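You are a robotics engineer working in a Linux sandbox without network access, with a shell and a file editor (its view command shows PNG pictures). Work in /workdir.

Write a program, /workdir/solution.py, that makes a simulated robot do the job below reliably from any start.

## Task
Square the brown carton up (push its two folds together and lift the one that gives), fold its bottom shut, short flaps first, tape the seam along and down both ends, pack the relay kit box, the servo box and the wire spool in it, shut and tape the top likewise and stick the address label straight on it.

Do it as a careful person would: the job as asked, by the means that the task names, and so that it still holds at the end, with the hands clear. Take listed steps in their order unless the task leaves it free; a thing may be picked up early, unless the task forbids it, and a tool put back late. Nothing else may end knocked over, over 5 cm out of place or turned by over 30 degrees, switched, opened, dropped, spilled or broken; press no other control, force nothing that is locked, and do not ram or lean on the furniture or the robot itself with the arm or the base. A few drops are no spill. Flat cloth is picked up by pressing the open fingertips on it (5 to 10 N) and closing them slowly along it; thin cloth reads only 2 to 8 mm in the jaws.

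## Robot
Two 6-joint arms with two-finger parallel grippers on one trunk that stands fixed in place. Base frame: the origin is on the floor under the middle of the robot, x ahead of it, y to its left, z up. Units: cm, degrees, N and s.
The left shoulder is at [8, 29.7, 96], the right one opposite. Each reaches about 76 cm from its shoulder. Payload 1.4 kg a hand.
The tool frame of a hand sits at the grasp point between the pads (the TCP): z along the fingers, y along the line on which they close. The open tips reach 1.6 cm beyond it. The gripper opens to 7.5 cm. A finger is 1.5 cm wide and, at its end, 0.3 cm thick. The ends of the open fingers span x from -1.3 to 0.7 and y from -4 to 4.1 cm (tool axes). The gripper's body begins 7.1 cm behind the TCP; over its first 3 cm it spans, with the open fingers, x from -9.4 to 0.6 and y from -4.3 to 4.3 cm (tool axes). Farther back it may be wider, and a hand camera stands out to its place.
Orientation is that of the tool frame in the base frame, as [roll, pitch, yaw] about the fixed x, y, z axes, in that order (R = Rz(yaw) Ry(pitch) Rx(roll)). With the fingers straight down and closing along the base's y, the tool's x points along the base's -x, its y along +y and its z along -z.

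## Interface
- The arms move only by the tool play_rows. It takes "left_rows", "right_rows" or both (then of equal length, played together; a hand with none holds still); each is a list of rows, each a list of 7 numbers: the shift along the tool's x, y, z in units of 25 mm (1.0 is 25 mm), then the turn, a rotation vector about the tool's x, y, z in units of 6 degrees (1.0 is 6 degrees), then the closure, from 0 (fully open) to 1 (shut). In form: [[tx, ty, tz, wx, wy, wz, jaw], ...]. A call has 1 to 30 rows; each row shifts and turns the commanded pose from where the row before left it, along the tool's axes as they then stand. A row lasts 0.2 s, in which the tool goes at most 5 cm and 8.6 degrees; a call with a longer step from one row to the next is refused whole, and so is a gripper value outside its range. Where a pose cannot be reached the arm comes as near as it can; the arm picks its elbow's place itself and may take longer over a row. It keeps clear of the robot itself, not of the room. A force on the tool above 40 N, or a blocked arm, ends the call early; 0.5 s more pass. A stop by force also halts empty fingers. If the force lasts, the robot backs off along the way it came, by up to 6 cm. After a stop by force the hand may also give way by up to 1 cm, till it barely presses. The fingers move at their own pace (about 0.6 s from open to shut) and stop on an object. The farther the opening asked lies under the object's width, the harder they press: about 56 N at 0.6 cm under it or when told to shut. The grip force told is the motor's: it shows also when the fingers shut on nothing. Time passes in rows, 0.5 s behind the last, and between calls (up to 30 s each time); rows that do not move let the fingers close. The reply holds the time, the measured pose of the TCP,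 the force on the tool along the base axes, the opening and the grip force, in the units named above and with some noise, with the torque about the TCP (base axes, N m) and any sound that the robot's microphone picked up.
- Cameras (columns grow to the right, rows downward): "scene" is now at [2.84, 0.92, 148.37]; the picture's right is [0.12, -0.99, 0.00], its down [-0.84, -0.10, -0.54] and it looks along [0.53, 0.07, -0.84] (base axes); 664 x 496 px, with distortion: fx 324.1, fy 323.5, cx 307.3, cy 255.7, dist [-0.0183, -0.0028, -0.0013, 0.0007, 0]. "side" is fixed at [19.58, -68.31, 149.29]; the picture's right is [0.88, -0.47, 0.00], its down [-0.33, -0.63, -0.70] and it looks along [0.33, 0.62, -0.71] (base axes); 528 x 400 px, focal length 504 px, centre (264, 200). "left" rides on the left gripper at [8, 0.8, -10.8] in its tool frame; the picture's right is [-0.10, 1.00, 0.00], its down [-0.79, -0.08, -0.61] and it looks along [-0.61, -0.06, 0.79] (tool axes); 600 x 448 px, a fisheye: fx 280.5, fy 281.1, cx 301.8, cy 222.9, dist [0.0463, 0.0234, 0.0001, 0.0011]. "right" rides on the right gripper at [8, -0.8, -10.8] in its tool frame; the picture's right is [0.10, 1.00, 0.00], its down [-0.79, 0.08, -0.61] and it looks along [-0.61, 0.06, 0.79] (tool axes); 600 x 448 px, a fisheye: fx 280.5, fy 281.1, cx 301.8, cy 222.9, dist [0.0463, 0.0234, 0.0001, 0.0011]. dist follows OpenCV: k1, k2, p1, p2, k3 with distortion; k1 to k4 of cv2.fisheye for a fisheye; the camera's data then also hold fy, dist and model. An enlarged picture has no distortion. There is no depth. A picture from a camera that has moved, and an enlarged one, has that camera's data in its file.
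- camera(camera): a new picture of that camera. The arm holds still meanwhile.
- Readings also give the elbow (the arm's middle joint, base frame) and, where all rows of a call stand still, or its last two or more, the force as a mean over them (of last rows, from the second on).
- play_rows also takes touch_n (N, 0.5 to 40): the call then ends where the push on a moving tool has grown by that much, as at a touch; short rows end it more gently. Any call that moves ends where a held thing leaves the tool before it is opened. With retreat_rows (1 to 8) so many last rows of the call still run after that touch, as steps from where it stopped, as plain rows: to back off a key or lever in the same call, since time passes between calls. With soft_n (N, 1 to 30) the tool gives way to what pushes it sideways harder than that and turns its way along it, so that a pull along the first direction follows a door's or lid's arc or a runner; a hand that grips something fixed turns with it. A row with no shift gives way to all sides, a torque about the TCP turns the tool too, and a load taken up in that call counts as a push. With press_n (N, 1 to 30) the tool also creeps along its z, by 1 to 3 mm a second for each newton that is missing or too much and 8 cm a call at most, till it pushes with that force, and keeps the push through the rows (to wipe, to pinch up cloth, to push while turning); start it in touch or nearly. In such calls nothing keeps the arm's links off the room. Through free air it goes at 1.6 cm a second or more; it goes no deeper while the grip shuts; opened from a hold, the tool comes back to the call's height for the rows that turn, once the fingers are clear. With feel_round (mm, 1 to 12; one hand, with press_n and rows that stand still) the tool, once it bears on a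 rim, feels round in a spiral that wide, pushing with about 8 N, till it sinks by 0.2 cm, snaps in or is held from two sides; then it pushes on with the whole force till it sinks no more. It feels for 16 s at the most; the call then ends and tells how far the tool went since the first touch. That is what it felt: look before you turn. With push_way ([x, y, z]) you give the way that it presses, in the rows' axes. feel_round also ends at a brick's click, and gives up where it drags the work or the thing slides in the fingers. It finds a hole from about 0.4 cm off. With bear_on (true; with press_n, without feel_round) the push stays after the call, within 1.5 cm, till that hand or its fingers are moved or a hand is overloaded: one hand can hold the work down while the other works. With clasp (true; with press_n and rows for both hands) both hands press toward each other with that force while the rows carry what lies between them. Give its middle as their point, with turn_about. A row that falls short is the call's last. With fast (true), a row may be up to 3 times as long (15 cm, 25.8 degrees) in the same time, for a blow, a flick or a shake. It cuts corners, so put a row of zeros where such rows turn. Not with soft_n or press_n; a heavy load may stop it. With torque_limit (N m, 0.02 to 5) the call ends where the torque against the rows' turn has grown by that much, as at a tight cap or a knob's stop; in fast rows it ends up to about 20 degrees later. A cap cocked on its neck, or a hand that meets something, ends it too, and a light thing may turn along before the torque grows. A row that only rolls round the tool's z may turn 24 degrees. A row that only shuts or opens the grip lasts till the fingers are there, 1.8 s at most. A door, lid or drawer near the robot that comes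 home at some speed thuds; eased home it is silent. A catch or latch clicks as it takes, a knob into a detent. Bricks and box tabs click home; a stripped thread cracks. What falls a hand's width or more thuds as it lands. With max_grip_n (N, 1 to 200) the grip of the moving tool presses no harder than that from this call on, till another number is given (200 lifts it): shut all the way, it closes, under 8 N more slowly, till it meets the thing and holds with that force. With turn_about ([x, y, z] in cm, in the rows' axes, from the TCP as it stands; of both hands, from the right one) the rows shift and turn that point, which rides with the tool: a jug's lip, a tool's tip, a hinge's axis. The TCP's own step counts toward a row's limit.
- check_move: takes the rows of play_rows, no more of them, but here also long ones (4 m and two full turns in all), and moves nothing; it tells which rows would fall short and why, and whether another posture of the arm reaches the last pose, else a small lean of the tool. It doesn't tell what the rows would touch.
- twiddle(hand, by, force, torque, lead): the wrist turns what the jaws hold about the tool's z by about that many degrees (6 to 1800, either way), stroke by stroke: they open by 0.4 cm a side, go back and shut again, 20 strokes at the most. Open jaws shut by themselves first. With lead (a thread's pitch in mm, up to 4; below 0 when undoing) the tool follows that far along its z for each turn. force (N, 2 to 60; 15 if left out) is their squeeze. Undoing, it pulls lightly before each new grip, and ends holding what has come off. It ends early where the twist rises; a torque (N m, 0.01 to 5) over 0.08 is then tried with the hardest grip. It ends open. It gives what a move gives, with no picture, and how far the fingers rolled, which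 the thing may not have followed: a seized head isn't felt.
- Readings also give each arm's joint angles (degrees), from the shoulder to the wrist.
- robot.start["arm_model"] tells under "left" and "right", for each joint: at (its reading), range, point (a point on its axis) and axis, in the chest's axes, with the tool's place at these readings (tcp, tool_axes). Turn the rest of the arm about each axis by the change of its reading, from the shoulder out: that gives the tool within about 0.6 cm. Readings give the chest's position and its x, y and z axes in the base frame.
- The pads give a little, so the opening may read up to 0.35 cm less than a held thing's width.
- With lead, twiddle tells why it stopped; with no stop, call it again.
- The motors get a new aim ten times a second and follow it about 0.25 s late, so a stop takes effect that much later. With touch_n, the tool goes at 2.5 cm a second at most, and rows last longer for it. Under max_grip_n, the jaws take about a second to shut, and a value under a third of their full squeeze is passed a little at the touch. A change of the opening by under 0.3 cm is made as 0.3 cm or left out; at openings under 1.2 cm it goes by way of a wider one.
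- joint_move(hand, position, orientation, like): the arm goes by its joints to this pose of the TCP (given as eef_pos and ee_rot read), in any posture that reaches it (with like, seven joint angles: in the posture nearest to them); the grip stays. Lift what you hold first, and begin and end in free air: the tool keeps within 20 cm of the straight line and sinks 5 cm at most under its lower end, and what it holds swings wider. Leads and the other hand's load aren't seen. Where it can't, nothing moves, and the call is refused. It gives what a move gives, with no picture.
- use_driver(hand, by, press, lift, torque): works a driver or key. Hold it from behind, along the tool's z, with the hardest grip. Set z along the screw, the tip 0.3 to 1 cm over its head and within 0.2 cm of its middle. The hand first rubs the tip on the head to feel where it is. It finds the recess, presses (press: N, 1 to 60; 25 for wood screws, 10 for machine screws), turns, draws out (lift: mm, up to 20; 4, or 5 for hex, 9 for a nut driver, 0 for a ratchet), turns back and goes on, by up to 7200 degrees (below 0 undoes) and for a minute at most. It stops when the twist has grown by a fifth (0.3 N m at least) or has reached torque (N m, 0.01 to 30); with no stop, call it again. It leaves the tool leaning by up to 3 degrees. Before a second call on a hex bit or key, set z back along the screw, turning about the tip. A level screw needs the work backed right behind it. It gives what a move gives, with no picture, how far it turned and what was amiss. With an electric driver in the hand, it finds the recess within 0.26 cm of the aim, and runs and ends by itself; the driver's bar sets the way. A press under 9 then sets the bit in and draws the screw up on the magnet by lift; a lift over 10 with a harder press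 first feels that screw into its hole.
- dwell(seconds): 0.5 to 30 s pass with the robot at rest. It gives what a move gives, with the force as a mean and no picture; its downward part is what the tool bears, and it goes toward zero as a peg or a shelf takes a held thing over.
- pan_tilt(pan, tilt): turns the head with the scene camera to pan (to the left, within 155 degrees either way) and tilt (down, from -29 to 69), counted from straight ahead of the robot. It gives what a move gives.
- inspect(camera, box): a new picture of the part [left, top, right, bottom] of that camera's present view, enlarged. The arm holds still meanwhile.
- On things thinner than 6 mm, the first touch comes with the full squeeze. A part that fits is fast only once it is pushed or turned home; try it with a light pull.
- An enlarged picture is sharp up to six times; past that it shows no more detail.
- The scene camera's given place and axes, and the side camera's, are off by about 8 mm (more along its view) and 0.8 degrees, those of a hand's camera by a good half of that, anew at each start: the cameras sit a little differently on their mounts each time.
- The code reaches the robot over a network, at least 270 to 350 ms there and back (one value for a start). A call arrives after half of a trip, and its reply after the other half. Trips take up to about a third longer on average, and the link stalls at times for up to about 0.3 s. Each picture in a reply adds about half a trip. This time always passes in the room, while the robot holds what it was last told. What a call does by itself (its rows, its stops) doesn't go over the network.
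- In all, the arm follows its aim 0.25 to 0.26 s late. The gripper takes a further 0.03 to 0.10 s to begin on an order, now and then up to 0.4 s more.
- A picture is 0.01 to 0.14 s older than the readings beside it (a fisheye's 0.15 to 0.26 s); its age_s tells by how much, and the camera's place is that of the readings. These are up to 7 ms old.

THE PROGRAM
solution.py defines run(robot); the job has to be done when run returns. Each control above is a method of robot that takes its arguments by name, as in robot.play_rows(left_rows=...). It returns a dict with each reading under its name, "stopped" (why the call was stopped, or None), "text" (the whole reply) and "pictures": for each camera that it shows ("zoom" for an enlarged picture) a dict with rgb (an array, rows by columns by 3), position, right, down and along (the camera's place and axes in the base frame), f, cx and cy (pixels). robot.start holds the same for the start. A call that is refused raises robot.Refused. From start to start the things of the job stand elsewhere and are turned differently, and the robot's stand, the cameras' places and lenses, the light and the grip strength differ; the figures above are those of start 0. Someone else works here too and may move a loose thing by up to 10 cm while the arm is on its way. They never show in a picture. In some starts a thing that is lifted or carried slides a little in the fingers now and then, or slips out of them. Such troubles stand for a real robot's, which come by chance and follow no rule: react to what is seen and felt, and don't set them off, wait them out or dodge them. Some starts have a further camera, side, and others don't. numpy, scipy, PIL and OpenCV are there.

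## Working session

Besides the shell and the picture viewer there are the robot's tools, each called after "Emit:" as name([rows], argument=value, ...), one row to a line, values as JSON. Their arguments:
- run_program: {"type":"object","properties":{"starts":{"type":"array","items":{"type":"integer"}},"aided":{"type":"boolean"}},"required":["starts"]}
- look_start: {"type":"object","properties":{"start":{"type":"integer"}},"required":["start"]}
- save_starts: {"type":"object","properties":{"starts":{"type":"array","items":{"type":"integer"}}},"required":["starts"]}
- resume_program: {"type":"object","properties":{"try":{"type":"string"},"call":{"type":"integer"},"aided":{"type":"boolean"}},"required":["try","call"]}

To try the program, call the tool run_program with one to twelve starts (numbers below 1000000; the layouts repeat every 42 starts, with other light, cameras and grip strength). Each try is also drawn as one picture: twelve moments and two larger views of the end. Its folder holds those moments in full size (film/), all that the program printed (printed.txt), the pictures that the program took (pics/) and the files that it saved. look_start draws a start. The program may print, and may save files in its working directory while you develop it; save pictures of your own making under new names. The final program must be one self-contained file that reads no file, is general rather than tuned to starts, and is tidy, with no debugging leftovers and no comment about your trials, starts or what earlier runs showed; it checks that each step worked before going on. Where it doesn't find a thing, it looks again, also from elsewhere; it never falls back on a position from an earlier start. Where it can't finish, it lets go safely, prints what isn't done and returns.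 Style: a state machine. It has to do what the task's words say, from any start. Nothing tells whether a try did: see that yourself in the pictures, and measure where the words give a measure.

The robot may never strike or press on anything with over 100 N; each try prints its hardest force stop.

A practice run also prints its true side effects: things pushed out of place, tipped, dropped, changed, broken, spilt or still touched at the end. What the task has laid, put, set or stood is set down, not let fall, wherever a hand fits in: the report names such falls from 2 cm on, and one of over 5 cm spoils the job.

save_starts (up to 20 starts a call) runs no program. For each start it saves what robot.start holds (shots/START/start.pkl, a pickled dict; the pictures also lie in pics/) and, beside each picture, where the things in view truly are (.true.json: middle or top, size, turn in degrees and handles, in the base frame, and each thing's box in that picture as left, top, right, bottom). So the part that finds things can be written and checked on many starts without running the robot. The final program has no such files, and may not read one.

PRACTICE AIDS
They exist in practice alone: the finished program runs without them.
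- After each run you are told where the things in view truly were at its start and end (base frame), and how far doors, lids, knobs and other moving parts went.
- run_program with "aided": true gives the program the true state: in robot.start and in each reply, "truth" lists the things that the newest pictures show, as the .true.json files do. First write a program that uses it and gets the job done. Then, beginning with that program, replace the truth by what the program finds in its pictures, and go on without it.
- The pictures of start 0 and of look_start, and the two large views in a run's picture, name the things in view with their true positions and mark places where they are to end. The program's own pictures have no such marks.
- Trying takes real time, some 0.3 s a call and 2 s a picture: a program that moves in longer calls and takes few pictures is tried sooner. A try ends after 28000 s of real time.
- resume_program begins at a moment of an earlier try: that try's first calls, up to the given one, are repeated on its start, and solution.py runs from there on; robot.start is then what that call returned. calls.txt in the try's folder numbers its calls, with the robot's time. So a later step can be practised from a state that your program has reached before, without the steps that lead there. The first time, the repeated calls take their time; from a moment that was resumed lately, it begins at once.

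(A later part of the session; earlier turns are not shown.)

```bash
cd /workdir; cat src/a_geom.py src/b_arm.py src/c_motion.py
```

```text
import re
from collections import namedtuple

import cv2
import numpy as np
from scipy import ndimage, optimize
from scipy.spatial.transform import Rotation

X, Y, Z = np.eye(3)
LEFT, RIGHT = 'left', 'right'
HANDS = (LEFT, RIGHT)
SIGN = {LEFT: 1, RIGHT: -1}
OTHER = {LEFT: RIGHT, RIGHT: LEFT}


class Failed(Exception):
    """A step did not work."""


# ---------------------------------------------------------------- geometry (cm, degrees)

def vec(*values):
    return np.array(values, float)


def unit(v):
    return v / np.linalg.norm(v, axis=-1, keepdims=True)


def cos(a):
    return np.cos(np.radians(a))


def sin(a):
    return np.sin(np.radians(a))


def wrap(a, period=360):
    return (a + period / 2) % period - period / 2


def heading(v):
    return float(np.degrees(np.arctan2(v[1], v[0])))


def turn(rotvec):
    return Rotation.from_rotvec(np.radians(rotvec)).as_matrix()


def rotvec(R):
    return np.degrees(Rotation.from_matrix(R).as_rotvec())


def rot(axis, angle):
    """Rotations about a coordinate axis (0, 1, 2); the angle may be an array."""
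    angle = np.asarray(angle, float)
    R = np.zeros(angle.shape + (3, 3))
    i, j = (axis + 1) % 3, (axis + 2) % 3
    R[..., axis, axis] = 1
    R[..., i, i] = R[..., j, j] = cos(angle)
    R[..., j, i] = sin(angle)
    R[..., i, j] = -sin(angle)
    return R


def rx(angle):
    return rot(0, angle)


def ry(angle):
    return rot(1, angle)


def rz(angle):
    return rot(2, angle)


def grid(*axes):
    """All combinations of the given values, one array for each axis."""
    return [a.ravel().astype(float) for a in np.meshgrid(*axes, indexing='ij')]


def steps_between(a, b, step, angle):
    need = max(np.linalg.norm(b[0] - a[0]) / step, np.linalg.norm(rotvec(a[1].T @ b[1])) / angle)
    return max(1, int(np.ceil(need - 1e-9)))


def between(a, b, count):
    """Poses from just after a up to b."""
    w = rotvec(a[1].T @ b[1])
    return [(a[0] + (b[0] - a[0]) * k / count, a[1] @ turn(w * k / count)) for k in range(1, count + 1)]


class Box:
    """An oriented box; with `corner` its upright edges are rounded."""

    def __init__(self, centre, half, R=np.eye(3), corner=0.0):
        self.centre, self.half, self.R, self.corner = np.array(centre, float), np.array(half, float), R, corner

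    def distance(self, points):
        d = np.abs((points - self.centre) @ self.R) - self.half
        flat = np.hypot(np.maximum(d[..., 0] + self.corner, 0), np.maximum(d[..., 1] + self.corner, 0))
        flat += np.minimum(np.maximum(d[..., 0], d[..., 1]) + self.corner, 0) - self.corner
        return np.hypot(np.maximum(flat, 0), np.maximum(d[..., 2], 0)) + np.minimum(np.maximum(flat, d[..., 2]), 0)


def gap(balls, boxes):
    """Least distance, up to 8 cm, between each set of balls (..., n, 4) and the boxes."""
    least = np.full(balls.shape[:-2], 8.0)
    for box in boxes:
        local = np.abs((balls[..., :3] - box.centre) @ box.R) - box.half
        rough = np.maximum(np.maximum(local[..., 0], local[..., 1]), local[..., 2]) - balls[..., 3]
        near = rough < least[..., None]
        if near.any():
            rough[near] = box.distance(balls[near][:, :3]) - balls[near][:, 3]
            least = np.minimum(least, rough.min(-1))
    return least


def ball_gap(balls, others):
    d = np.linalg.norm(balls[..., :, None, :3] - others[..., None, :, :3], axis=-1)
    return (d - balls[..., :, None, 3] - others[..., None, :, 3]).min((-1, -2))


# ---------------------------------------------------------------- the arms: kinematics and shape

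LIMITS = np.array([[-148, 173], [-88, 118], [2, 175], [-88, 88], [2, 178], [-118, 118]], float)
STIFFNESS = vec(280, 280, 280, 13.5, 13.5, 13.5)        # of the joints, N m / rad
LEVERS = vec(55, 55, 45, 30, 25, 18)                    # cm that the hand sweeps per radian of a joint
TIP = vec(0, 0, 1.6)                                    # the fingertips in the tool frame
DOWN = np.diag([-1.0, 1.0, -1.0])                       # fingers down, hand camera toward the robot
PLATE = Box([0, 0, 81.5], [15.5, 45, 5.3])              # the arms stand on it
FINGER = np.array([(.4, .15, 1.4, .25), (-.3, .15, 1.4, .25), (.4, .35, 0, .4), (-1.4, .35, 0, .4),
                   (.1, .7, -2, .75), (-1.4, .7, -2, .75), (-2.8, .7, -2, .75), (-.3, 1.2, -4.2, 1.2),
                   (-2.8, 1.2, -4.2, 1.2), (-5.3, 1.2, -4.2, 1.2), (-7.8, 1.4, -5.8, 1.3)])
PALM = np.array([(x, y, -7.5, 1.5) for x in (-8, -5.5, -3, -.4) for y in (-3.1, 0, 3.1)]
                + [(-4.2, 0, z, 2.9) for z in (-10.5, -13.5, -16.6)] + [(-7.7, 0, -9.5, 1.8)]
                + [(x, 0, -12.2, .9) for x in (0, 2, 4, 6)] + [(9, 0, -12, 1.9)])
TIP_BALLS, FINGER_BALLS = 8, 22                         # so many leading balls of a hand are fingertips and fingers


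def shoulder_base(hand):
    return vec(6, 30 * SIGN[hand], 96)


def forward(hand, q):
    """Joint points, joint axes, TCP and tool axes for joint angles (..., 6)."""
    q, s = np.asarray(q, float), SIGN[hand]
    a = [q[..., k, None] for k in range(6)]
    out = cos(a[0]) * X - s * sin(a[0]) * Y
    across = np.cross(Z, out)
    base = shoulder_base(hand) + 0 * out
    shoulder = base + 2 * out
    elbow = shoulder + 26.4 * (sin(a[1]) * out + cos(a[1]) * Z)
    fore = a[1] + a[2]
    wrist = elbow + 24.5 * (sin(fore) * out + cos(fore) * Z) + 6 * (sin(fore) * Z - cos(fore) * out)
    pitch = fore + a[3] - 90
    link, up = cos(pitch) * out - sin(pitch) * Z, sin(pitch) * out + cos(pitch) * Z
    hub = wrist + 7.4 * link
    z = sin(a[4]) * link - s * cos(a[4]) * across
    x = -cos(a[5]) * up + s * sin(a[5]) * np.cross(z, up)
    points = np.stack([base, shoulder, elbow, wrist, hub, hub], -2)
    axes = np.stack([-s * Z + 0 * out, across, across, across, s * up, -s * z], -2)
    return points, axes, hub + 16.63 * z + 4.4 * x, np.stack([x, np.cross(z, x), z], -1)


def inverse(hand, p, R):
    """Joint angles for tool poses, and how many degrees they keep from the joints' ends."""
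    s, x, z = SIGN[hand], R[..., 0], R[..., 2]
    hub = p - 4.4 * x - 16.63 * z - shoulder_base(hand)
    radius = np.hypot(hub[..., 0], hub[..., 1])
    out = hub * vec(1, 1, 0) / radius[..., None]
    pitch = np.arctan2(-z[..., 2], (z * out).sum(-1))
    side = np.arcsin(np.clip((z * np.cross(Z, out)).sum(-1), -1, 1))
    r, h = radius - 2 - 7.4 * np.cos(pitch), hub[..., 2] + 7.4 * np.sin(pitch)
    upper, fore = 26.4, np.hypot(24.5, 6)
    bend = np.arccos(np.clip((r * r + h * h - upper ** 2 - fore ** 2) / (2 * upper * fore), -1, 1))
    q2 = np.arctan2(r, h) - np.arctan2(fore * np.sin(bend), upper + fore * np.cos(bend))
    q4 = bend + np.arctan2(6, 24.5)
    x0 = -np.sin(pitch)[..., None] * out - np.cos(pitch)[..., None] * Z
    roll = np.arctan2((x * np.cross(z, x0)).sum(-1), (x * x0).sum(-1))
    q = np.degrees(np.stack([-s * np.arctan2(hub[..., 1], hub[..., 0]), q2, q4,
                             wrap(np.pi / 2 + pitch - q2 - q4, 2 * np.pi), np.pi / 2 + s * side, -s * roll], -1))
    stretch = 8 * (upper + fore - 0.5 - np.hypot(r, h))
    return q, np.minimum(joint_room(q), stretch)


def joint_room(q):
    return np.minimum(q - LIMITS[:, 0], LIMITS[:, 1] - q).min(-1)


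def hand_balls(opening, load=()):
    finger = FINGER + vec(0, opening / 2, 0, 0)
    both = np.stack([finger, finger * vec(1, -1, 1, 1)], 1).reshape(-1, 4)
    return np.vstack([both, PALM, np.reshape(load, (-1, 4))])


def arm_balls(hand, q, opening=0.0, load=()):
    """Balls (..., n, 4) that cover the hand, what it carries, and the arm."""
    points, axes, p, R = forward(hand, q)
    local = hand_balls(opening, load)
    shoulder, elbow, wrist, hub = (points[..., k, :] for k in (1, 2, 3, 4))
    across, up = axes[..., 1, :], SIGN[hand] * axes[..., 4, :]
    crook = elbow + 6 * np.cross(unit(wrist - elbow), across)
    links = [(hub + k * up, 3.2) for k in (4, 7)] + [(wrist + k * across, 3.3) for k in (-1.5, 1.5)]
    links += [((wrist + hub) / 2 + 5 * up, 3.0)]
    links += [(crook + (wrist - crook) * k, 3.7) for k in (0, .2, .4, .6, .8)]
    links += [(shoulder + (elbow - shoulder) * k, 4.3) for k in (.2, .4, .6, .8, 1)]
    centres = np.concatenate([p[..., None, :] + local[:, :3] @ np.swapaxes(R, -1, -2),
                              np.stack([c for c, _ in links], -2)], -2)
    radii = np.r_[local[:, 3], [r for _, r in links]]
    return np.concatenate([centres, np.broadcast_to(radii[:, None], centres.shape[:-1] + (1,))], -1)


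def pressing(hand, pose, force, at=TIP):
    """The pose to command so that the soft joints stand at `pose` while the point `at` pushes with `force`."""
    q = inverse(hand, *pose)[0]
    points, axes, p, R = forward(hand, q)
    torque = np.cross(axes, (p + R @ at - points) / 100) @ np.asarray(force, float)
    return forward(hand, q + np.degrees(torque / STIFFNESS))[2:]


def pointing(yaw, pitch, roll=0):
    """Tool axes with the fingers toward `yaw`, `pitch` below level; at roll 0 the hand camera is underneath."""
    return rz(yaw) @ ry(np.asarray(pitch) - 90) @ DOWN @ rz(roll)


def tip_at(point, R):
    return point - R @ TIP, R


# ---------------------------------------------------------------- moving the arms

class Arms:
    """Keeps the commanded poses, plans ways round obstacles and plays them as rows."""

    def __init__(self, robot, obstacles):
        self.robot, self.obstacles, self.reply = robot, obstacles, robot.start
        self.aim = {hand: self.pose(hand) for hand in HANDS}
        self.jaw = {hand: 0.0 for hand in HANDS}
        self.load = {hand: () for hand in HANDS}
        self.random = np.random.default_rng(0)

    def pose(self, hand):
        R = Rotation.from_euler('xyz', self.reply[hand + '_ee_rot'], degrees=True).as_matrix()
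        return np.array(self.reply[hand + '_eef_pos']), R

    def point(self, hand, local=TIP):
        p, R = self.pose(hand)
        return p + R @ local

    def opening(self, hand):
        return self.reply[hand + '_grip_width']

    def balls(self, hand):
        return arm_balls(hand, inverse(hand, *self.pose(hand))[0], self.opening(hand), self.load[hand])

    def play(self, paths, jaws=None, jaws_over=(0, 0), **options):
        """Plays lists of poses for one or both hands; the jaws change over the given share of them.

        Returns whether every row ran."""
        count = max(len(path) for path in paths.values())
        before, rows = dict(self.jaw), {}
        self.jaw.update(jaws or {})
        for hand, path in paths.items():
            paths[hand] = path = [self.aim[hand]] + path + path[-1:] * (count - len(path))
            jaw = np.interp(np.arange(1, count + 1) / count, np.add(jaws_over, [-1e-6, 0]), [before[hand], self.jaw[hand]])
            rows[hand] = [[*map(float, a[1].T @ (b[0] - a[0]) / 2.5), *map(float, rotvec(a[1].T @ b[1]) / 6), float(j)]
                          for a, b, j in zip(path, path[1:], jaw)]
            self.aim[hand] = path[-1]
        for first in range(0, count, 30):
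            self.reply = self.robot.play_rows(**{h + '_rows': r[first:first + 30] for h, r in rows.items()}, **options)
            stopped = self.reply['stopped']
            if stopped or 'out of reach' in self.reply['text']:
                row = re.search(r'on the row (\d+)', stopped or '')
                for hand, path in paths.items():
                    self.aim[hand] = self.pose(hand)
                    if row:
                        self.aim[hand] = self._stop_on(path, min(first + int(row.group(1)), count), self.aim[hand][0])
                return False
        return True

    @staticmethod
    def _stop_on(path, row, place):
        start, way = path[max(0, row - 4)][0], path[row][0] - path[max(0, row - 4)][0]
        return start + way * ((place - start) @ way) / max(way @ way, 1e-9), path[row][1]

    def follow(self, stations, step=2.5, jaws=None, **options):
        """Goes in straight lines through stations, each a dict of poses for the hands that move."""
        last, paths = dict(self.aim), {hand: [] for hand in stations[0]}
        for station in stations:
            count = max(steps_between(last[hand], station[hand], step, 3 * min(step, 2.5)) for hand in paths)
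            for hand in paths:
                paths[hand] += between(last[hand], station[hand], count)
            last = station
        return self.play(paths, jaws, **options)

    def line(self, hand, *poses, jaw=None, **options):
        return self.follow([{hand: pose} for pose in poses], jaws=None if jaw is None else {hand: jaw}, **options)

    def shift(self, hand, by, **options):
        return self.line(hand, (self.aim[hand][0] + by, self.aim[hand][1]), **options)

    def grip(self, hands, jaw, **options):
        """Opens or shuts the jaws of hands at rest; returns the narrowest opening."""
        self.play({hand: [self.aim[hand]] * 4 for hand in hands}, dict.fromkeys(hands, jaw), **options)
        return min(self.opening(hand) for hand in hands)

    def wait(self, seconds):
        self.reply = self.robot.dwell(seconds=seconds)

    def travel(self, goals, jaw=None, room=2.0):
        """Takes hands to poses by ways that keep clear of everything: together where they can, else one after the other."""
        for _ in range(3):
            paths = {hand: self._path(hand, goal, jaw, room) for hand, goal in goals.items()}
            count = max(len(path) for path in paths.values())
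            if len(paths) == 2:
                balls = [arm_balls(hand, np.array([inverse(hand, *pose)[0] for pose in path + path[-1:] * (count - len(path))]),
                                   7.5, self.load[hand])[:, ::2] for hand, path in paths.items()]
                if ball_gap(*balls).min() < 4:
                    for hand, goal in goals.items():
                        self.travel({hand: goal}, jaw, room)
                    return
            late = 1 - 2 / max(count, 2)
            if self.play(paths, None if jaw is None else dict.fromkeys(goals, jaw), (late, late)):
                return
            room += 1
        raise Failed('an arm is blocked')

    def _path(self, hand, goal, jaw, room):
        opening = self.opening(hand) if jaw is None else max(self.opening(hand), 7.5 * (1 - jaw))
        end, spare = inverse(hand, *goal)
        if spare < 0:
            raise Failed('a pose is out of reach')
        way, path = self._find_way(hand, inverse(hand, *self.aim[hand])[0], end, opening, room), []
        for a, b in zip(way, way[1:]):
            count = max(1, int(np.abs(np.radians(b - a) * LEVERS).max() / 6))
            while True:
                poses = list(zip(*forward(hand, np.linspace(a, b, count + 1))[2:]))
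                if all(steps_between(u, v, 4.2, 8.2) == 1 for u, v in zip(poses, poses[1:])):
                    break
                count += 1 + count // 6
            path += poses[1:] + poses[-1:]
        return path

    def _find_way(self, hand, start, end, opening, room):
        boxes, other = self.obstacles() + [PLATE], self.balls(OTHER[hand])[TIP_BALLS::2] + vec(0, 0, 0, 1)

        def gaps(q):
            balls = arm_balls(hand, q, opening, self.load[hand])
            return np.stack([gap(balls, [box]) for box in boxes] + [ball_gap(balls, other)], -1)

        def sweep(a, b):
            return np.linalg.norm(np.radians(b - a) * LEVERS, axis=-1)

        ends = [(q, gaps(q) - 0.3) for q in (start, end)]

        def free(a, b):
            q = np.linspace(a, b, 2 + int(sweep(a, b) / 1.5))
            need = np.minimum(room, np.minimum(*[g + 0.1 * sweep(e, q)[:, None] for e, g in ends]))
            return bool((gaps(q) >= need).all())

        if free(start, end):
            return [start, end]
        trees = [[(start, None)], [(end, None)]]
        for attempt in range(1500):
            tree, opposite = trees[attempt % 2], trees[1 - attempt % 2]
            root = tree[self.random.integers(len(tree))][0]
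            target = root + self.random.normal(size=6) * vec(1, 1, 1, 1.5, 1.5, 2) * self.random.uniform(3, 25)
            if attempt < 8:
                p, R = forward(hand, tree[0][0])[2:]
                target = inverse(hand, p + (4 + 2 * attempt) * (Z if attempt % 4 < 2 else -R[:, 2]), R)[0]
            target = np.clip(target, LIMITS[:, 0] + 6, LIMITS[:, 1] - 6)
            target[2], target[4] = max(target[2], 30), np.clip(target[4], 15, 165)
            near = min(tree, key=lambda node: sweep(node[0], target))
            if not free(near[0], target):
                continue
            tree.append((target, near))
            meet = min(opposite, key=lambda node: sweep(node[0], target))
            if free(target, meet[0]):
                way = self._branch(tree[-1])[::-1] + self._branch(meet)
                way = way[::-1] if attempt % 2 else way
                short = [0]
                while short[-1] < len(way) - 1:
                    here = short[-1]
                    short.append(next(k for k in range(len(way) - 1, here, -1) if k == here + 1 or free(way[here], way[k])))
                return [way[k] for k in short]
        raise Failed('no free way for the %s arm' % hand)

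    @staticmethod
    def _branch(node):
        way = []
        while node:
            way.append(node[0])
            node = node[1]
        return way
```

```bash
cd /workdir; cat src/d_shot.py src/e_carton.py src/e_things.py
```

```text
# ---------------------------------------------------------------- pictures

TABLE = 74.0                                            # height of the table top
CUBE = np.stack(grid((-1, 1), (-1, 1), (-1, 1)), -1)
DIRECTIONS = np.stack([cos(np.arange(0, 360, 7.5)), sin(np.arange(0, 360, 7.5))])


def cuboid(half, centre=(0, 0, 0)):
    return CUBE * half + centre


def cylinder(radius, half, centre=(0, 0, 0)):
    a, z = grid(range(0, 360, 10), (-half, half))
    return np.stack([radius * cos(a), radius * sin(a), z], -1) + centre


def placed(points, place):
    """Points of a thing that stands on the table at (x, y, heading)."""
    return points @ rz(place[2]).T + vec(place[0], place[1], TABLE)


def disc(radius):
    size = 2 * max(1, int(round(radius))) + 1
    return cv2.getStructuringElement(cv2.MORPH_ELLIPSE, (size, size))


class Shot:
    """A picture with its camera; colours are log ratios against the grey of the table."""

    def __init__(self, picture, mount=np.zeros(6), grey=None, arms=np.zeros((0, 4))):
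        self.picture = picture
        self.height, self.width = picture['rgb'].shape[:2]
        self.mounted(mount)
        self.focal, self.middle = vec(picture['f'], picture.get('fy', picture['f'])), vec(picture['cx'], picture['cy'])
        self.free = ~self.covered(arms)
        logs = np.log(cv2.GaussianBlur(picture['rgb'].astype(np.float32), (0, 0), 0.7) + 8)
        tones = np.stack([logs[..., 0] - logs[..., 1], logs[..., 2] - logs[..., 1], logs.mean(-1)], -1)
        if grey is None:
            some = tones[::4, ::4].reshape(-1, 3)
            some = some[(np.abs(some[:, 0] - 0.03) < 0.17) & (np.abs(some[:, 1] + 0.08) < 0.22)]
            grey = np.median(some[some[:, 2] >= np.median(some[:, 2])], 0)
        self.grey = grey
        self.red, self.blue, self.light = np.moveaxis(tones - grey, -1, 0)

    def mounted(self, mount):
        """Corrects the camera's given place by a shift and a turn in its own axes."""
        axes = np.array([self.picture[k] for k in ('right', 'down', 'along')], float)
        self.origin, self.axes = self.picture['position'] + mount[:3] @ axes, turn(mount[3:]).T @ axes
        return self

    def _bend(self, plane):
        model, k = self.picture.get('model'), self.picture.get('dist')
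        r2 = (plane ** 2).sum(-1, keepdims=True)
        if model == 'fisheye':
            angle = np.arctan(np.sqrt(r2))
            return plane * angle * np.polyval([*k[::-1], 1], angle ** 2) / np.maximum(np.sqrt(r2), 1e-9)
        if model == 'radial':
            r2, p = np.minimum(r2, 4), vec(k[3], k[2])
            return plane * (np.polyval([k[4], k[1], k[0], 1], r2) + 2 * (plane @ p)[..., None]) + r2 * p
        return plane

    def pixels(self, points):
        v = (points - self.origin) @ self.axes.T
        return self._bend(v[..., :2] / np.maximum(v[..., 2:], 1e-3)) * self.focal + self.middle

    def rays(self, pixels):
        plane = bent = (pixels - self.middle) / self.focal
        if self.picture.get('model') == 'fisheye':
            angle = radius = np.maximum(np.linalg.norm(bent, axis=-1, keepdims=True), 1e-9)
            for _ in range(12):
                angle = (angle + radius / np.polyval([*self.picture['dist'][::-1], 1], angle ** 2)) / 2
            plane = bent / radius * np.tan(np.minimum(angle, 1.5))
        else:
            for _ in range(5):
                plane = plane + bent - self._bend(plane)
        return unit(np.concatenate([plane, np.ones_like(plane[..., :1])], -1) @ self.axes)

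    def shadow(self, points, z=TABLE):
        """Where the lines of sight through the points meet the level z."""
        way = points - self.origin
        return (self.origin + way * (z - self.origin[2]) / np.minimum(way[..., 2:], -1e-3))[..., :2]

    def ground(self, pixels, z=TABLE):
        return self.shadow(self.origin + self.rays(pixels), z)

    def scale(self, points):
        """Pixels to the centimetre."""
        return self.focal[0] / np.linalg.norm(points - self.origin, axis=-1)

    def shows(self, points):
        pixels = self.pixels(points)
        return ((pixels > 1) & (pixels < (self.width - 2, self.height - 2))).all(-1)

    def sample(self, image, points, order=1):
        pixels = self.pixels(points)
        return ndimage.map_coordinates(image.astype(np.float32), [pixels[..., 1], pixels[..., 0]], order=order, mode='nearest')

    def area(self, points):
        """The mask of the convex outline of some points."""
        mask = np.zeros((self.height, self.width), np.uint8)
        pixels = np.clip(self.pixels(points), -3000, 3000).astype(np.int32)
        return cv2.fillConvexPoly(mask, cv2.convexHull(pixels), 1) > 0

    def covered(self, balls):
        mask = np.zeros((self.height, self.width), np.uint8)
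        balls = balls[(balls[:, :3] - self.origin) @ self.axes[2] > 8]
        for pixel, radius in zip(self.pixels(balls[:, :3]), 1.15 * balls[:, 3] * self.scale(balls[:, :3])):
            cv2.circle(mask, (int(pixel[0]), int(pixel[1])), int(radius), 1, -1)
        return mask > 0

    def colour(self, name):
        r, b, light = self.red, self.blue, self.light
        if name == 'card':
            return (r > 0.07) & (r < 0.28) & (r - b > 0.25) & (b > -0.45) & (b < -0.8 * r) & (light < 0.1)
        if name == 'tape':
            return (r > 0.26) & (b < -0.4) & (b > -1.0) & (r < 0.6)
        if name == 'red':
            return (r > 0.42) & (b > -0.3 * r - 0.1)
        if name == 'yellow':
            return (b < -0.5) & (r < 0.23)
        if name == 'blue':
            return b - r > 0.5
        if name == 'dark':
            return (light < -0.7) & (r - b < 0.2)
        return (np.abs(r) < 0.08) & (np.abs(b) < 0.12) & (light > -0.35)

    def blobs(self, mask, least, most, z=TABLE):
        """Outlines (in pixels) of the patches whose hulls cover so many square centimetres at the level z."""
        found = []
        for contour in cv2.findContours(mask.astype(np.uint8), cv2.RETR_EXTERNAL, cv2.CHAIN_APPROX_SIMPLE)[0]:
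            if cv2.contourArea(contour) > 12:
                pixels = contour[:, 0].astype(float)
                size = cv2.contourArea(cv2.convexHull(self.ground(pixels, z).astype(np.float32)))
                if least < size < most:
                    found.append((size, pixels))
        return [pixels for _, pixels in sorted(found, key=lambda blob: -blob[0])]

    def misfit(self, outline, points):
        """By how much the points stand out beyond an outline, in each direction."""
        grown = 0.5 / self.scale(points.mean(0))
        return (self.shadow(points) @ DIRECTIONS).max(0) - (self.ground(outline) @ DIRECTIONS).max(0) - grown

    def fit(self, outline, shape, headings):
        """The place (x, y, heading) at which a convex shape has this outline, and the misfit left."""
        seen = (self.ground(outline) @ DIRECTIONS).max(0) + 0.5 / self.scale(np.r_[self.ground(outline).mean(0), TABLE])
        middle = self.ground((outline.min(0) + outline.max(0)) / 2, TABLE + shape[:, 2].mean())

        def misfit(place):
            return (self.shadow(placed(shape, place)) @ DIRECTIONS).max(0) - seen

        starts = [np.r_[middle - (rz(a) @ shape.mean(0))[:2], a] for a in headings]
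        best = optimize.least_squares(misfit, min(starts, key=lambda place: misfit(place).std()), loss='cauchy', f_scale=0.3)
        return best.x, float(np.abs(best.fun).mean())


# ---------------------------------------------------------------- the carton

LENGTH, WIDTH, DEPTH, FLAP, BOARD = 21.0, 15.0, 10.1, 7.5, 0.33
LONG, SHORT = (0, 2), (1, 3)                            # numbers of the walls
WALLS, FLAPS, FAR_FLAPS = range(4), range(4, 8), range(8, 12)       # numbers of the panels


class Carton:
    """Four walls, hinged to a parallelogram, with four flaps at each end; it rests on the table at (x, y, heading).

    Its x runs along the seam and its z to the end that is being worked on; `tilt` turns it about x, to 90 when it lies on
    a long wall. `corner` is 2 when it is flat and 90 when it is square. Flaps are open at 0 and shut at 90; the first four
    belong to the working end."""

    def __init__(self, place, tilt=0.0, corner=90.0, flaps=(0,) * 8):
        self.place, self.tilt, self.corner, self.flaps = np.array(place, float), tilt, corner, np.array(flaps, float)
        self.R = rz(place[2]) @ rx(tilt)
        across = vec(cos(corner), sin(corner), 0)
        way = np.tile([X, across, -X, -across], (3, 1))
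        out, up, short = np.cross(way, Z), np.repeat([1, 1, -1], 4)[:, None] * Z, np.arange(12) % 2
        angle = np.r_[np.zeros(4), self.flaps][:, None]
        along, face = cos(angle) * up - sin(angle) * out, cos(angle) * out + sin(angle) * up
        flap = np.arange(12) > 3
        hinges = np.tile([-WIDTH * across, LENGTH * X, WIDTH * across, -LENGTH * X], (3, 1)) / 2
        hinges += up * np.where(flap, DEPTH / 2 - BOARD * short, -DEPTH / 2)[:, None]
        self.half = np.c_[np.where(short, WIDTH, LENGTH) / 2 - 0.2 * flap * (1 + short), np.full(12, BOARD / 2),
                          np.where(flap, FLAP, DEPTH) / 2]
        self.axes = self.R @ np.stack([np.cross(face, along), face, along], -1)
        middles = (hinges + along * self.half[:, 2:] + face * BOARD / 2) @ self.R.T
        points = middles[:, None] + (CUBE * self.half[:, None]) @ np.swapaxes(self.axes, 1, 2)
        self.centre = vec(place[0], place[1], TABLE - points[..., 2].min())
        self.hinges, self.middles, self.points = self.centre + hinges @ self.R.T, self.centre + middles, self.centre + points

    def but(self, **changes):
        return Carton(**{**dict(place=self.place, tilt=self.tilt, corner=self.corner, flaps=self.flaps), **changes})

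    def folded(self, walls, angle):
        flaps = self.flaps.copy()
        flaps[list(walls)] = angle
        return self.but(flaps=flaps)

    def toward(self, goal, share):
        return self.but(**{key: (1 - share) * getattr(self, key) + share * getattr(goal, key) for key in ('place', 'tilt', 'corner')})

    def half_turned(self):
        """The same standing carton, counted from its opposite wall."""
        return self.but(place=self.place + vec(0, 0, 180), flaps=self.flaps[[2, 3, 0, 1, 6, 7, 4, 5]])

    def facing(self, course):
        """The same standing carton, with a heading within 90 degrees of `course`."""
        carton = self if abs(wrap(self.place[2] - course)) <= 90 else self.half_turned()
        return carton.but(place=vec(*self.place[:2], course + wrap(carton.place[2] - course)))

    def other_end(self):
        """The same carton, with the other end as the working end."""
        return Carton(self.place, wrap(self.tilt + 180), 180 - self.corner, self.flaps[[6, 5, 4, 7, 2, 1, 0, 3]])

    def at(self, *local):
        return self.centre + self.R @ local

    def outward(self, wall):
        return self.axes[wall, :, 1]

    def panels(self, numbers=range(12)):
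        return [Box(self.middles[k], self.half[k], self.axes[k]) for k in numbers]

    def hull(self):
        local = (self.points.reshape(-1, 3) - self.centre) @ self.R
        return Box(self.at(*(local.max(0) + local.min(0)) / 2), np.ptp(local, axis=0) / 2, self.R)

    def frame(self):
        """Points along the edges of the panels."""
        shares = np.array([(x, 0, z) for x in np.linspace(-1, 1, 7) for z in (-1, 1)] + [(-1, 0, 0), (1, 0, 0)])
        return (self.middles[:, None] + (shares * self.half[:, None]) @ np.swapaxes(self.axes, 1, 2)).reshape(-1, 3)


# ---------------------------------------------------------------- finding the things on the table

ITEMS = {'relay kit box': ('blue', vec(4.1, 2.6, 1.5)), 'servo box': ('yellow', vec(3.2, 2.3, 1.7)),
         'wire spool': ('red', vec(2.6, 2.6, 1.6))}     # colour and half sizes
SPOOL = 'wire spool'
LABEL = vec(5.7, 3.8, 0)
FEED_HEIGHT = 7.5
HANDLE, ROLL = vec(6.2, 1.0, 2.0), vec(12.9, 1.45, 0)   # the gun, from the middle of its handle, x toward the nose
GUN_HEIGHT, ROLL_RADIUS = 2.9, 5.3


def best_of(fits, within):
    fits = [fit for fit in fits if fit[1] < within]
    return min(fits, key=lambda fit: fit[1])[0] if fits else None


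def closed(mask, radius):
    return cv2.morphologyEx(mask.astype(np.uint8), cv2.MORPH_CLOSE, disc(radius)) > 0


def opened(mask, radius):
    return cv2.morphologyEx(mask.astype(np.uint8), cv2.MORPH_OPEN, disc(radius)) > 0


def item_shape(name, floor=0.0):
    half = ITEMS[name][1]
    return (cylinder(half[0], half[2]) if name == SPOOL else cuboid(half)) + (floor + half[2]) * Z


def find_item(shot, name, floor=0.0, within=0.45):
    mask = shot.colour(ITEMS[name][0])
    if name == SPOOL:
        body = opened(closed(mask | shot.colour('dark'), 1), 1)
        parts = ndimage.label(body)[0]
        mask = body & np.isin(parts, np.flatnonzero(np.bincount(parts[mask], minlength=1) > 10))
    fits = [shot.fit(blob, item_shape(name, floor), range(0, 180, 15)) for blob in shot.blobs(closed(mask, 2), 12, 400)[:6]]
    return best_of(fits, within)


def find_label(shot):
    """The label on its feeder, heading away from its free end."""
    fits = []
    for feeder in shot.blobs(opened(shot.colour('dark'), 1), 110, 520):
        inside = cv2.fillConvexPoly(np.zeros_like(shot.light, np.uint8), cv2.convexHull(feeder.astype(np.int32)), 1) > 0
        radius = 0.45 * shot.scale(np.r_[shot.ground(feeder).mean(0), TABLE])
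        paper = opened(closed(inside & (shot.light > -0.35), radius), 2 * radius)
        for blob in shot.blobs(paper, 60, 120, TABLE + FEED_HEIGHT):
            place, misfit = shot.fit(blob, cuboid(LABEL, FEED_HEIGHT * Z), range(0, 180, 15))
            ends = [placed(cuboid(vec(5, 6, 3.75), vec(3.3, 0, 3.75)), place + vec(0, 0, a)) for a in (0, 180)]
            place[2] = wrap(place[2] + 180 * np.argmin([np.abs(shot.misfit(feeder, end)).mean() for end in ends]))
            fits.append((place, misfit))
    return best_of(fits, 0.45)


def find_gun(shot):
    """The tape gun lying on its side."""
    drum, grip = cylinder(ROLL_RADIUS, 2.4, ROLL + GUN_HEIGHT * Z), cuboid(HANDLE, GUN_HEIGHT * Z)
    fits = []
    for roll in shot.blobs(opened(shot.colour('tape'), 1), 80, 240):
        for handle in shot.blobs(opened(shot.colour('red'), 1), 20, 110):
            a, b = (shot.ground((blob.min(0) + blob.max(0)) / 2, TABLE + GUN_HEIGHT) for blob in (handle, roll))
            if 10 < np.linalg.norm(b - a) < 16:
                fit = optimize.least_squares(
                    lambda place: np.r_[shot.misfit(roll, placed(drum, place)), shot.misfit(handle, placed(grip, place))],
                    np.r_[a, heading(b - a) - heading(ROLL)], loss='cauchy', f_scale=0.3)
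                fits.append((fit.x, np.abs(fit.fun).mean()))
    return best_of(fits, 0.6)


def find_flat(shot):
    """The flat carton, heading from the fold that stays down to the fold that lifts."""
    mask = shot.colour('card')
    radius = shot.scale(np.r_[shot.ground(vec(shot.width, shot.height) / 2), TABLE])
    shape = Carton(vec(0, 0, 0), 90, 2).points.reshape(-1, 3) - TABLE * Z
    fits = [shot.fit(blob, shape, range(0, 180, 10)) for blob in shot.blobs(opened(closed(mask, 0.5 * radius), 1), 600, 1300)]
    place = best_of(fits, 0.8)
    if place is not None:
        x, y = grid(np.arange(1.5, 4.6, 0.15), np.r_[-11.5:-6:0.5, 6.5:12:0.5])
        slots = [shot.sample(shot.light, placed(np.stack([-x, y, 0 * x + 1], -1), place + vec(0, 0, a))) for a in (0, 180)]
        place[2] = wrap(place[2] + 180 * np.argmin([slot.reshape(-1, 22).min(0).mean() for slot in slots]))
    return place


def find_edge(shot, near, known):
    """The table's near edge as (x, y, heading across the table): the line that best parts table from floor."""
    x, y = grid(np.arange(-40, 40.1, 1), np.arange(-40, 40.1, 1))
    points = np.stack([x + near[0], y + near[1], 0 * x + TABLE], -1)[np.hypot(x, y) < 40]
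    points = points[shot.shows(points) & (shot.sample(known | ~shot.free, points, 0) == 0)]
    vote = np.where(shot.sample(shot.colour('table'), points, 0) > 0, 1.0, -1.0)
    best = []
    for course in heading(near) + np.arange(-50, 51, 1.0):
        depth = points @ rz(course)[:, 0]
        order = np.argsort(depth)
        before = -np.cumsum(vote[order])
        before[depth[order] > near @ rz(course)[:, 0]] = -np.inf
        best.append((before.max(), depth[order][before.argmax()], course))
    _, depth, course = max(best)
    return vec(depth * cos(course), depth * sin(course), course)


def find_leaflet(shot, edge, known):
    """The foot of the leaflet: the largest patch of print outside the `known` mask."""
    busy = cv2.morphologyEx(shot.light.astype(np.float32), cv2.MORPH_GRADIENT, np.ones((3, 3))) > 0.13
    radius = shot.scale(np.r_[shot.ground(vec(shot.width, shot.height) / 2), TABLE])
    paper = closed(shot.light > -0.3, radius)
    blobs = shot.blobs(opened(closed(busy & paper & shot.free & ~known, 3 * radius), 4 * radius), 700, 6000)
    if not blobs:
        return None
    local = shot.ground(blobs[0]) @ rz(edge[2])[:2, :2]
    foot = local[local[:, 0] < local[:, 0].min() + 10]
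    return np.r_[rz(edge[2])[:2, :2] @ (foot[:, 0].min(), (foot[:, 1].min() + foot[:, 1].max()) / 2), edge[2]]
```

```bash
cd /workdir; cat src/f_calibrate.py src/g_room.py src/h_plans.py src/i_eyes.py
```

```text
def matches(first, second, usable):
    """Pixel pairs of the same features in two pictures from nearly one place."""
    u, v = np.meshgrid(np.arange(0, first.width, 1.0), np.arange(0, first.height, 1.0))
    source = second.pixels(first.origin + 85 * first.rays(np.stack([u, v], -1))).astype(np.float32)
    inside = ((source > 2) & (source < (second.width - 3, second.height - 3))).all(-1)
    images = [first.light.astype(np.float32), cv2.remap(second.light.astype(np.float32), source, None, cv2.INTER_CUBIC)]
    a, b = (np.clip(128 + 200 * (image - cv2.GaussianBlur(image, (0, 0), 6)), 0, 255).astype(np.uint8) for image in images)
    start = cv2.goodFeaturesToTrack(a, 400, 0.01, 5, mask=cv2.erode((inside & usable).astype(np.uint8), disc(9)), blockSize=5)
    if start is None:
        return np.zeros((0, 2)), np.zeros((0, 2))
    end, found, _ = cv2.calcOpticalFlowPyrLK(a, b, start, None, winSize=(13, 13), maxLevel=2)
    back, found_back, _ = cv2.calcOpticalFlowPyrLK(b, a, end, None, winSize=(13, 13), maxLevel=2)
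    good = (found & found_back)[:, 0].astype(bool) & (np.abs(back - start).max((1, 2)) < 0.2)
    return start[good, 0].astype(float), second.pixels(first.origin + 85 * first.rays(end[good, 0].astype(float)))


def find_mount(shots, usable):
    """How the head camera sits on its mount, from pictures at several pans and tilts.

    Every feature fixes the direction in which it shifts; those that lie on the table also fix by how much."""
    pairs = [(other, *matches(shots[0], other, usable)) for other in shots[1:]]

    def misfit(mount):
        first, parts = shots[0].mounted(mount), []
        for other, here, there in pairs:
            rays = first.rays(here)
            on_table = first.origin + rays * (TABLE + 1 - first.origin[2]) / np.minimum(rays[:, 2:], -0.1)
            expected = other.mounted(mount).pixels(on_table)
            way = unit(other.pixels(on_table + rays) - expected)
            off = there - expected
            parts += [off[:, 0] * way[:, 1] - off[:, 1] * way[:, 0], 0.5 * (off * way).sum(-1)]
        return np.concatenate(parts + [0.2 * mount])

    mount = np.zeros(6)
    for spread in (1.5, 0.3):
        mount = optimize.least_squares(misfit, mount, loss='cauchy', f_scale=spread).x
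    return mount


# ---------------------------------------------------------------- what stands where

SOLIDS = {                                              # centre, half sizes and corner radius, in a thing's own axes
    **{name: [(half[2] * Z, half, half[0] * (name == SPOOL))] for name, (_, half) in ITEMS.items()},
    'label': [((3.4, 0, 3.8), (5.1, 6, 3.8), 0), ((0, 0, FEED_HEIGHT), (5.7, 3.8, 0.1), 0)],
    'gun': [((0, 0, 2.5), (6.3, 1.1, 2.5), 0), ((12.9, 1.45, 3), (5.3, 5.3, 3), 5.3), ((19.5, -2.3, 2.9), (5, 3.6, 2.9), 1)],
    'leaflet': [((11 + 1.2 * k, 0, 2.2 + 4.4 * k), (11 - 0.4 * k, 22, 2.3), 0) for k in range(6)],
    'wall': [((0, 20, 30), (150, 20, 80), 0)],
}


class Room:
    """The places (x, y, heading) of the things, and of the table's near edge, heading across the table."""

    def __init__(self):
        self.places, self.edge = {}, None

    def boxes(self, *without):
        boxes = [Box([50, 0, TABLE - 20], [200, 200, 20])]
        for name, place in self.places.items():
            if name not in without:
                boxes += [Box(placed(np.array(c, float), place), half, rz(place[2]), corner) for c, half, corner in SOLIDS[name]]
        return boxes

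    def on_table(self, points):
        return (points - vec(*self.edge[:2], TABLE)) @ rz(self.edge[2])[:, 0]

    def room_round(self, carton):
        """How far the carton keeps from the things, the robot and the table's edge."""
        points = carton.frame()
        low = points[points[:, 2] < TABLE + 2]
        return min(gap(np.c_[points, 0 * points[:, 0]], self.boxes()[1:] + [PLATE]), self.on_table(low).min() + 2.5)

    def lets_through(self, course):
        need = min(0.8, self.room_round(course[0]) - 0.3)
        return all(self.room_round(carton) > need for carton in course[1:])


class Courses:
    """Candidate courses of poses (candidate, step) for one hand, with the room (cm) that the tightest pose of each leaves.

    Six degrees of a joint's play count as a centimetre."""

    def __init__(self, hand, p, R, cost=0.0, opening=0.0, load=()):
        self.hand, self.opening, self.load = hand, opening, load
        self.p = np.broadcast_to(p, np.broadcast_shapes(p.shape, R.shape[:-1]))
        self.R = np.broadcast_to(R, self.p.shape + (3,))
        self.q, spare = inverse(hand, self.p, self.R)
        self.room = np.minimum(spare, 84 - np.abs(self.q[..., 4] - 90)).min(-1) / 6
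        self.cost, self.checks = cost + 0 * self.room, []
        self.clear([PLATE])

    def clear(self, boxes, steps=slice(None), part=slice(None), weight=1.0, slack=0.0):
        """Asks that a part of the arm keeps clear of the boxes at some steps."""
        self.checks.append((boxes, steps, part, weight, slack))
        return self

    def ranked(self, count=1, enough=2.0):
        """The best courses; the checks are made lazily, most promising courses first."""
        hope = np.minimum(self.room, enough) - self.cost
        order = [k for k in np.argsort(-hope) if self.room[k] > 0]
        found = []
        for first in range(0, len(order), 60):
            some = order[first:first + 60]
            if len(found) == count and found[-1].score >= hope[some[0]]:
                break
            balls, room = arm_balls(self.hand, self.q[some], self.opening, self.load), self.room[some]
            for boxes, steps, part, weight, slack in self.checks:
                alive = room > 0
                if alive.any():
                    room[alive] = np.minimum(room[alive], weight * (gap(balls[alive][:, steps, part], boxes).min(-1) + slack))
            found += [Plan(min(r, enough) - self.cost[k], {self.hand: list(zip(self.p[k], self.R[k]))}, b, k)
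                      for k, r, b in zip(some, room, balls) if r > 0]
            found = sorted(found, key=lambda plan: -plan.score)[:count]
        return found

    def best(self, enough=2.0):
        return (self.ranked(1, enough) or [None])[0]


Plan = namedtuple('Plan', 'score poses balls number goal', defaults=(None,) * 3)     # poses: a course for each hand
FINGERS, BEYOND_TIPS, BEYOND_FINGERS = slice(TIP_BALLS, FINGER_BALLS), slice(TIP_BALLS, None), slice(FINGER_BALLS, None)


def top(plans):
    return max((plan for plan in plans if plan), key=lambda plan: plan.score, default=None)


def best_pair(first, second, count, goal=None):
    """The best two courses that keep the hands apart when they are played together."""
    ones = first.ranked(count)
    twos = second.ranked(count) if ones else []
    best = None
    for a, b in sorted(((a, b) for a in ones for b in twos), key=lambda two: -two[0].score - two[1].score)[:200]:
        apart = ball_gap(a.balls, b.balls).min() - 0.5
        score = min(a.score, b.score, apart)
        if apart > 0 and (best is None or score > best.score):
            best = Plan(score, {**a.poses, **b.poses}, goal=goal)
            if score < apart:
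                break
    return best


# ---------------------------------------------------------------- planning the work on the carton

FLAP_BITE = 1.7                                         # the grasp point lies so far inside a flap's edge
PINCH_OPEN, PINCH_SHUT, PINCH_DEPTH = 7.2, 2.1, 3.0
WIDEST_CORNER = 135


def apply(R, v):
    return (R @ v[..., None])[..., 0]


def stations(room, carton, ideal, spread=30):
    """Free places for the carton, those nearest to the ideal one first."""
    x, y, off = grid(np.arange(29, 66, 3), np.arange(-36, 37, 3), np.arange(-spread, spread + 1, 10))
    course = ideal[2] + off + np.round(0.5 * (np.degrees(np.arctan2(y, x)) - heading(ideal)))
    points = carton.but(place=vec(0, 0, 0)).frame()[::3] @ np.swapaxes(rz(course), 1, 2) + np.stack([x, y, 0 * x], -1)[:, None]
    free = np.minimum(gap(np.insert(points, 3, 0, axis=-1), room.boxes()[1:] + [PLATE]), 3 * room.on_table(points).min(-1) + 4)
    cost = np.hypot(x - ideal[0], y - ideal[1]) / 4 + np.abs(off) / 10 + np.maximum(6 - free, 0) / 2
    return [carton.but(place=vec(x[k], y[k], course[k])) for k in np.argsort(cost)[:300] if free[k] > 1.5]


def first_good(candidates, plan, good=1.0, patience=40):
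    """The first candidate whose plan scores well, or else the best of those tried, with its plan."""
    best = None, None
    for count, candidate in enumerate(candidates):
        made = plan(candidate)
        if made and (not best[1] or made.score > best[1].score):
            best = candidate, made
        if best[1] and best[1].score >= good * (1 - count / patience):
            break
    return best


def fold_arc(flat, tip, angles):
    """The way of a fingertip that lifts the fold which gives, from where it touches."""
    angles = np.array(angles, float)[:, None]
    return tip[..., None, :] + (WIDTH + 0.2) * ((cos(angles) - 1) * flat.R[:, 0] + np.maximum(sin(angles) - 0.035, 0) * Z)


def plan_squaring(room, flat):
    """The left fingertip stands behind one fold while the right one pushes the other and lifts it."""
    if room.room_round(flat.but(corner=105)) < 0.5:
        return None
    courses = []
    for hand, tilts, best_tilt in ((LEFT, (21, 27, 33), 33), (RIGHT, (8, 14), 8)):
        s = SIGN[hand]
        off, tilt, lean = grid((-3, -1.5, 0, 1.5, 3), tilts, range(0, 61, 10))
        R = (rz(flat.place[2] + 90) @ rx(-s * tilt) @ ry(-lean) @ DOWN)[:, None]
        tip = placed(np.stack([0 * off - s * (LENGTH + WIDTH + 2.8) / 2, off, 0 * off + 0.2], -1), flat.place)
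        way = tip[:, None] + 0 * fold_arc(flat, tip, [0] * 5) if hand == LEFT else fold_arc(flat, tip, (0, 30, 60, 85, 110))
        cost = np.abs(off) / 10 + np.abs(tilt - best_tilt) / 15 + np.abs(lean - 30) / 100
        courses.append(Courses(hand, way - R @ TIP, R, cost).clear(room.boxes()[1:]).clear(room.boxes()[:1], part=BEYOND_FINGERS))
    return best_pair(*courses, count=4)


def plan_drag(room, flat, goal):
    """Two fingertips press on the flat carton and slide it."""
    course = [flat.toward(goal, share) for share in np.linspace(0, 1, 4)]
    if not room.lets_through(course):
        return None
    pairs = []
    for swing in (0, -25, 25):
        line = heading(flat.centre) / 2 + swing - (goal.place[2] - flat.place[2]) / 2
        courses = []
        for hand in HANDS:
            tips = np.array([c.centre + 9 * SIGN[hand] * rz(line + c.place[2] - flat.place[2]) @ Y for c in course])
            tips[:, 2] = TABLE + 1
            yaw, pitch = grid(range(-90, 91, 15), range(40, 91, 10))
            R = pointing(yaw, pitch)[:, None]
            courses.append(Courses(hand, tips - R @ TIP, R, (90 - pitch) / 100).clear(room.boxes(), part=BEYOND_FINGERS))
        pairs.append(best_pair(*courses, count=8))
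    return top(pairs)


def flap_courses(room, hand, carton, course, wall, lift, cost=0.0):
    """Ways to hold a flap while the carton goes through a course; the first and last poses are clear of the flap."""
    off, lean, flip = grid(np.arange(-4.5, 4.6, 1.5) * (1.5 if wall in LONG else 1), range(-75, 76, 15), (0, 180))
    course = [carton] + course + course[-1:]
    axes = np.array([c.axes[4 + wall] for c in course])
    p = np.array([c.middles[4 + wall] for c in course]) + (FLAP / 2 - FLAP_BITE) * axes[..., 2]
    p[0], p[-1] = (p[0] + p[1]) / 2 + 4.5 * axes[0, :, 2], p[-1] + 4.3 * axes[-1, :, 2]
    p[2:-2, 2] += lift
    axes[0] = axes[1]
    courses = Courses(hand, p + off[:, None, None] * axes[..., 0], axes @ (ry(lean) @ DOWN @ rz(flip))[:, None],
                      cost + np.abs(lean) / 150 + np.abs(off) / 20, 3.5)
    for step in (1, len(course) // 2, -2):
        courses.clear(course[step].panels([4 + wall]), [step], BEYOND_FINGERS)
        courses.clear(course[step].panels(set(range(12)) - {4 + wall}), [step], slack=0.3)
    return courses.clear(room.boxes())


def plan_carry(room, carton, goal):
    """One hand takes the carton by an open flap and turns, tips or slides it to the goal.

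    A lying carton is taken by its upper flap, which bends up to meet the slanting hand."""
    shares = np.linspace(0, 1, 7)
    course = [carton.toward(goal, share) for share in shares]
    if not room.lets_through(course):
        return None
    if carton.tilt == 0:
        walls = [wall for wall in WALLS if carton.flaps[wall] < 30]
        return top(flap_courses(room, hand, carton, course, wall, 0.2).best() for hand in HANDS for wall in walls)
    plans = []
    for bend in (20, 30, 40):
        bent = [c.folded([2], -bend * (1 - share)) for c, share in zip(course, shares)]
        plans += [flap_courses(room, hand, carton, bent, 2, 0.4, bend / 60).best() for hand in HANDS]
    return top(plans)


def plan_shear(room, carton, corner):
    """The hands hold opposite flaps and shear the tube to the given corner and back to square."""
    pairs = []
    for share in (0.5, 0, 1):
        corners = np.r_[np.linspace(carton.corner, corner, 5), (corner + 90) / 2, 90]
        course = [carton.but(corner=c, place=carton.place - share * (c - carton.corner) * Z) for c in corners]
        if room.lets_through(course):
            pairs += [best_pair(flap_courses(room, LEFT, carton, course, wall, 0.1),
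                                flap_courses(room, RIGHT, carton, course, (wall + 2) % 4, 0.1), 12, course[-1])
                      for wall in WALLS if carton.outward(wall)[1] > -0.3]
    return top(pairs)


def flap_arc(carton, wall, angles, radius):
    """Points on the outside of a flap at the given angles."""
    angles, out = np.array(angles, float)[:, None], carton.outward(wall)
    return carton.hinges[4 + wall] + radius * (cos(angles) * Z - sin(angles) * out) + 0.5 * (cos(angles) * out + sin(angles) * Z)


def facing_walls(carton, walls):
    """For each hand the wall that lies on its side."""
    order = sorted(walls, key=lambda wall: -(carton.outward(wall) @ rz(heading(carton.centre) / 2))[1])
    return dict(zip(HANDS, order))


def plan_short(room, carton):
    """Each open hand folds a short flap in with one finger, then pinches it against its wall."""
    courses = []
    for hand, wall in facing_walls(carton, SHORT).items():
        off, lean, slant, flip = grid(np.arange(-4, 4.1, 1), range(-30, 31, 5), (0, 20, 40), (0, 180))
        frame, out, hinge = carton.axes[wall], carton.outward(wall), carton.hinges[4 + wall]
        inner = np.vstack([flap_arc(carton, wall, (-25, 10, 50, 90), 5.5), hinge - 5.1 * out - PINCH_DEPTH * Z,
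                           hinge - (PINCH_SHUT - BOARD) * out - PINCH_DEPTH * Z, hinge - 5.1 * out + 3 * Z])
        R = frame @ rx(-slant[:, None] * vec(1, 1, 0.8, 0.3, 0, 0, 0.3)) @ (ry(lean) @ DOWN @ rz(flip))[:, None]
        outer = R[..., 1] * np.sign(R[..., 1] @ out)[..., None]
        half = np.where(np.arange(7) == 5, PINCH_SHUT, PINCH_OPEN)[:, None] / 2
        p = inner + half * outer - R @ TIP + off[:, None, None] * frame[:, 0]
        cost = np.abs(off) / 20 + np.abs(lean) / 100 + slant / 200
        courses.append(Courses(hand, p, R, cost, PINCH_OPEN).clear(carton.panels([0, 2, 4, 6]), weight=1.5).clear(room.boxes()))
    return best_pair(*courses, count=10)


LONG_ANGLES = (-30, 0, 25, 50, 75, 96)


def plan_long(room, carton):
    """Each closed hand folds a long flap down."""
    courses = []
    for hand, wall in facing_walls(carton, LONG).items():
        yaw, pitch, roll = grid(range(-180, 180, 15), range(30, 91, 10), range(-105, 106, 15))
        R = pointing(yaw, pitch, roll)[:, None]
        one = Courses(hand, flap_arc(carton, wall, LONG_ANGLES, 5) - R @ TIP, R, np.abs(roll) / 500)
        for step in (1, 3, 5):
            flap = carton.folded(LONG, LONG_ANGLES[step]).panels([4 + wall])
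            one.clear(flap, [step], FINGERS, 3, 0.35).clear(flap, [step], BEYOND_FINGERS)
        beyond = Box(carton.centre - 11.5 * carton.outward(wall), [30, 10, 40], carton.R)
        courses.append(one.clear([beyond] + room.boxes() + carton.panels(WALLS), part=BEYOND_FINGERS))
    return best_pair(*courses, count=6)


def plan_clasp(room, carton, goal, squeeze=0.0):
    """The fingertips clasp the short walls and tip the carton; the first and last poses stand off the walls."""
    shares = np.linspace(0, 1, 7)
    course = [carton.toward(goal, share) for share in shares]
    if not room.lets_through(course):
        return None
    course = course[:1] + course + course[-1:]
    frames, lift = np.array([c.R for c in course]), np.r_[0, 0, [1.5] * 5, 0, 0][:, None] * Z
    courses = []
    for hand, wall in facing_walls(carton, SHORT).items():
        side = 2 - wall
        swing, slant, roll = grid(range(-180, 180, 15), (25, 35, 45, 55), range(-180, 180, 30))
        R = frames @ (rx(swing) @ pointing(90 + 90 * side, slant, roll))[:, None]
        off = side * (LENGTH / 2 + BOARD + np.r_[3, np.zeros(7), 3])
        p = np.array([c.at(x, 0, -1) for c, x in zip(course, off)]) + lift - R @ TIP
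        one = Courses(hand, p, R, slant / 200).clear(room.boxes())
        for step in (1, 4, 7):
            one.clear([course[step].hull()], [step], BEYOND_FINGERS, slack=0.5)
        courses.append(one)
    return best_pair(*courses, count=6)


class Eyes:
    """Takes pictures with the head camera and the hand cameras."""

    def __init__(self, robot, arms):
        self.robot, self.arms = robot, arms
        self.mount, self.grey, self.view = np.zeros(6), None, None

    def _shot(self, picture):
        balls = np.vstack([self.arms.balls(hand) for hand in HANDS])
        return Shot(picture, self.mount, self.grey, balls + vec(0, 0, 0, 0.8))

    def turn_head(self, pan, tilt):
        self.robot.pan_tilt(pan=float(pan), tilt=float(np.clip(tilt, 30, 68)))
        self.view = self._shot(self.robot.camera(camera='scene')['pictures']['scene'])
        self.grey = self.view.grey
        return self.view

    def calibrate(self):
        """Looks round, finds how the camera sits on its mount and returns the pictures."""
        shots = [self.turn_head(pan, tilt) for pan, tilt in ((0, 57), (0, 36), (32, 62), (-32, 62))]
        self.mount = find_mount(shots, shots[0].free)
        return [shot.mounted(self.mount) for shot in shots]

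    def close_up(self, point, radius):
        """An enlarged picture of what lies within the radius of a point."""
        way = unit(point - self.view.origin)
        if way @ self.view.axes[2] < cos(16):
            self.turn_head(heading(way), np.degrees(np.arcsin(-way[2])))
        middle, half = self.view.pixels(point), radius * self.view.scale(point) * vec(1.33, 1)
        box = np.clip([middle - half, middle + half], 0, (self.view.width, self.view.height))
        return self._shot(self.robot.inspect(camera='scene', box=[int(v) for v in box.ravel()])['pictures']['zoom'])

    def from_hand(self, hand):
        return Shot(self.robot.camera(camera=hand)['pictures'][hand])
```

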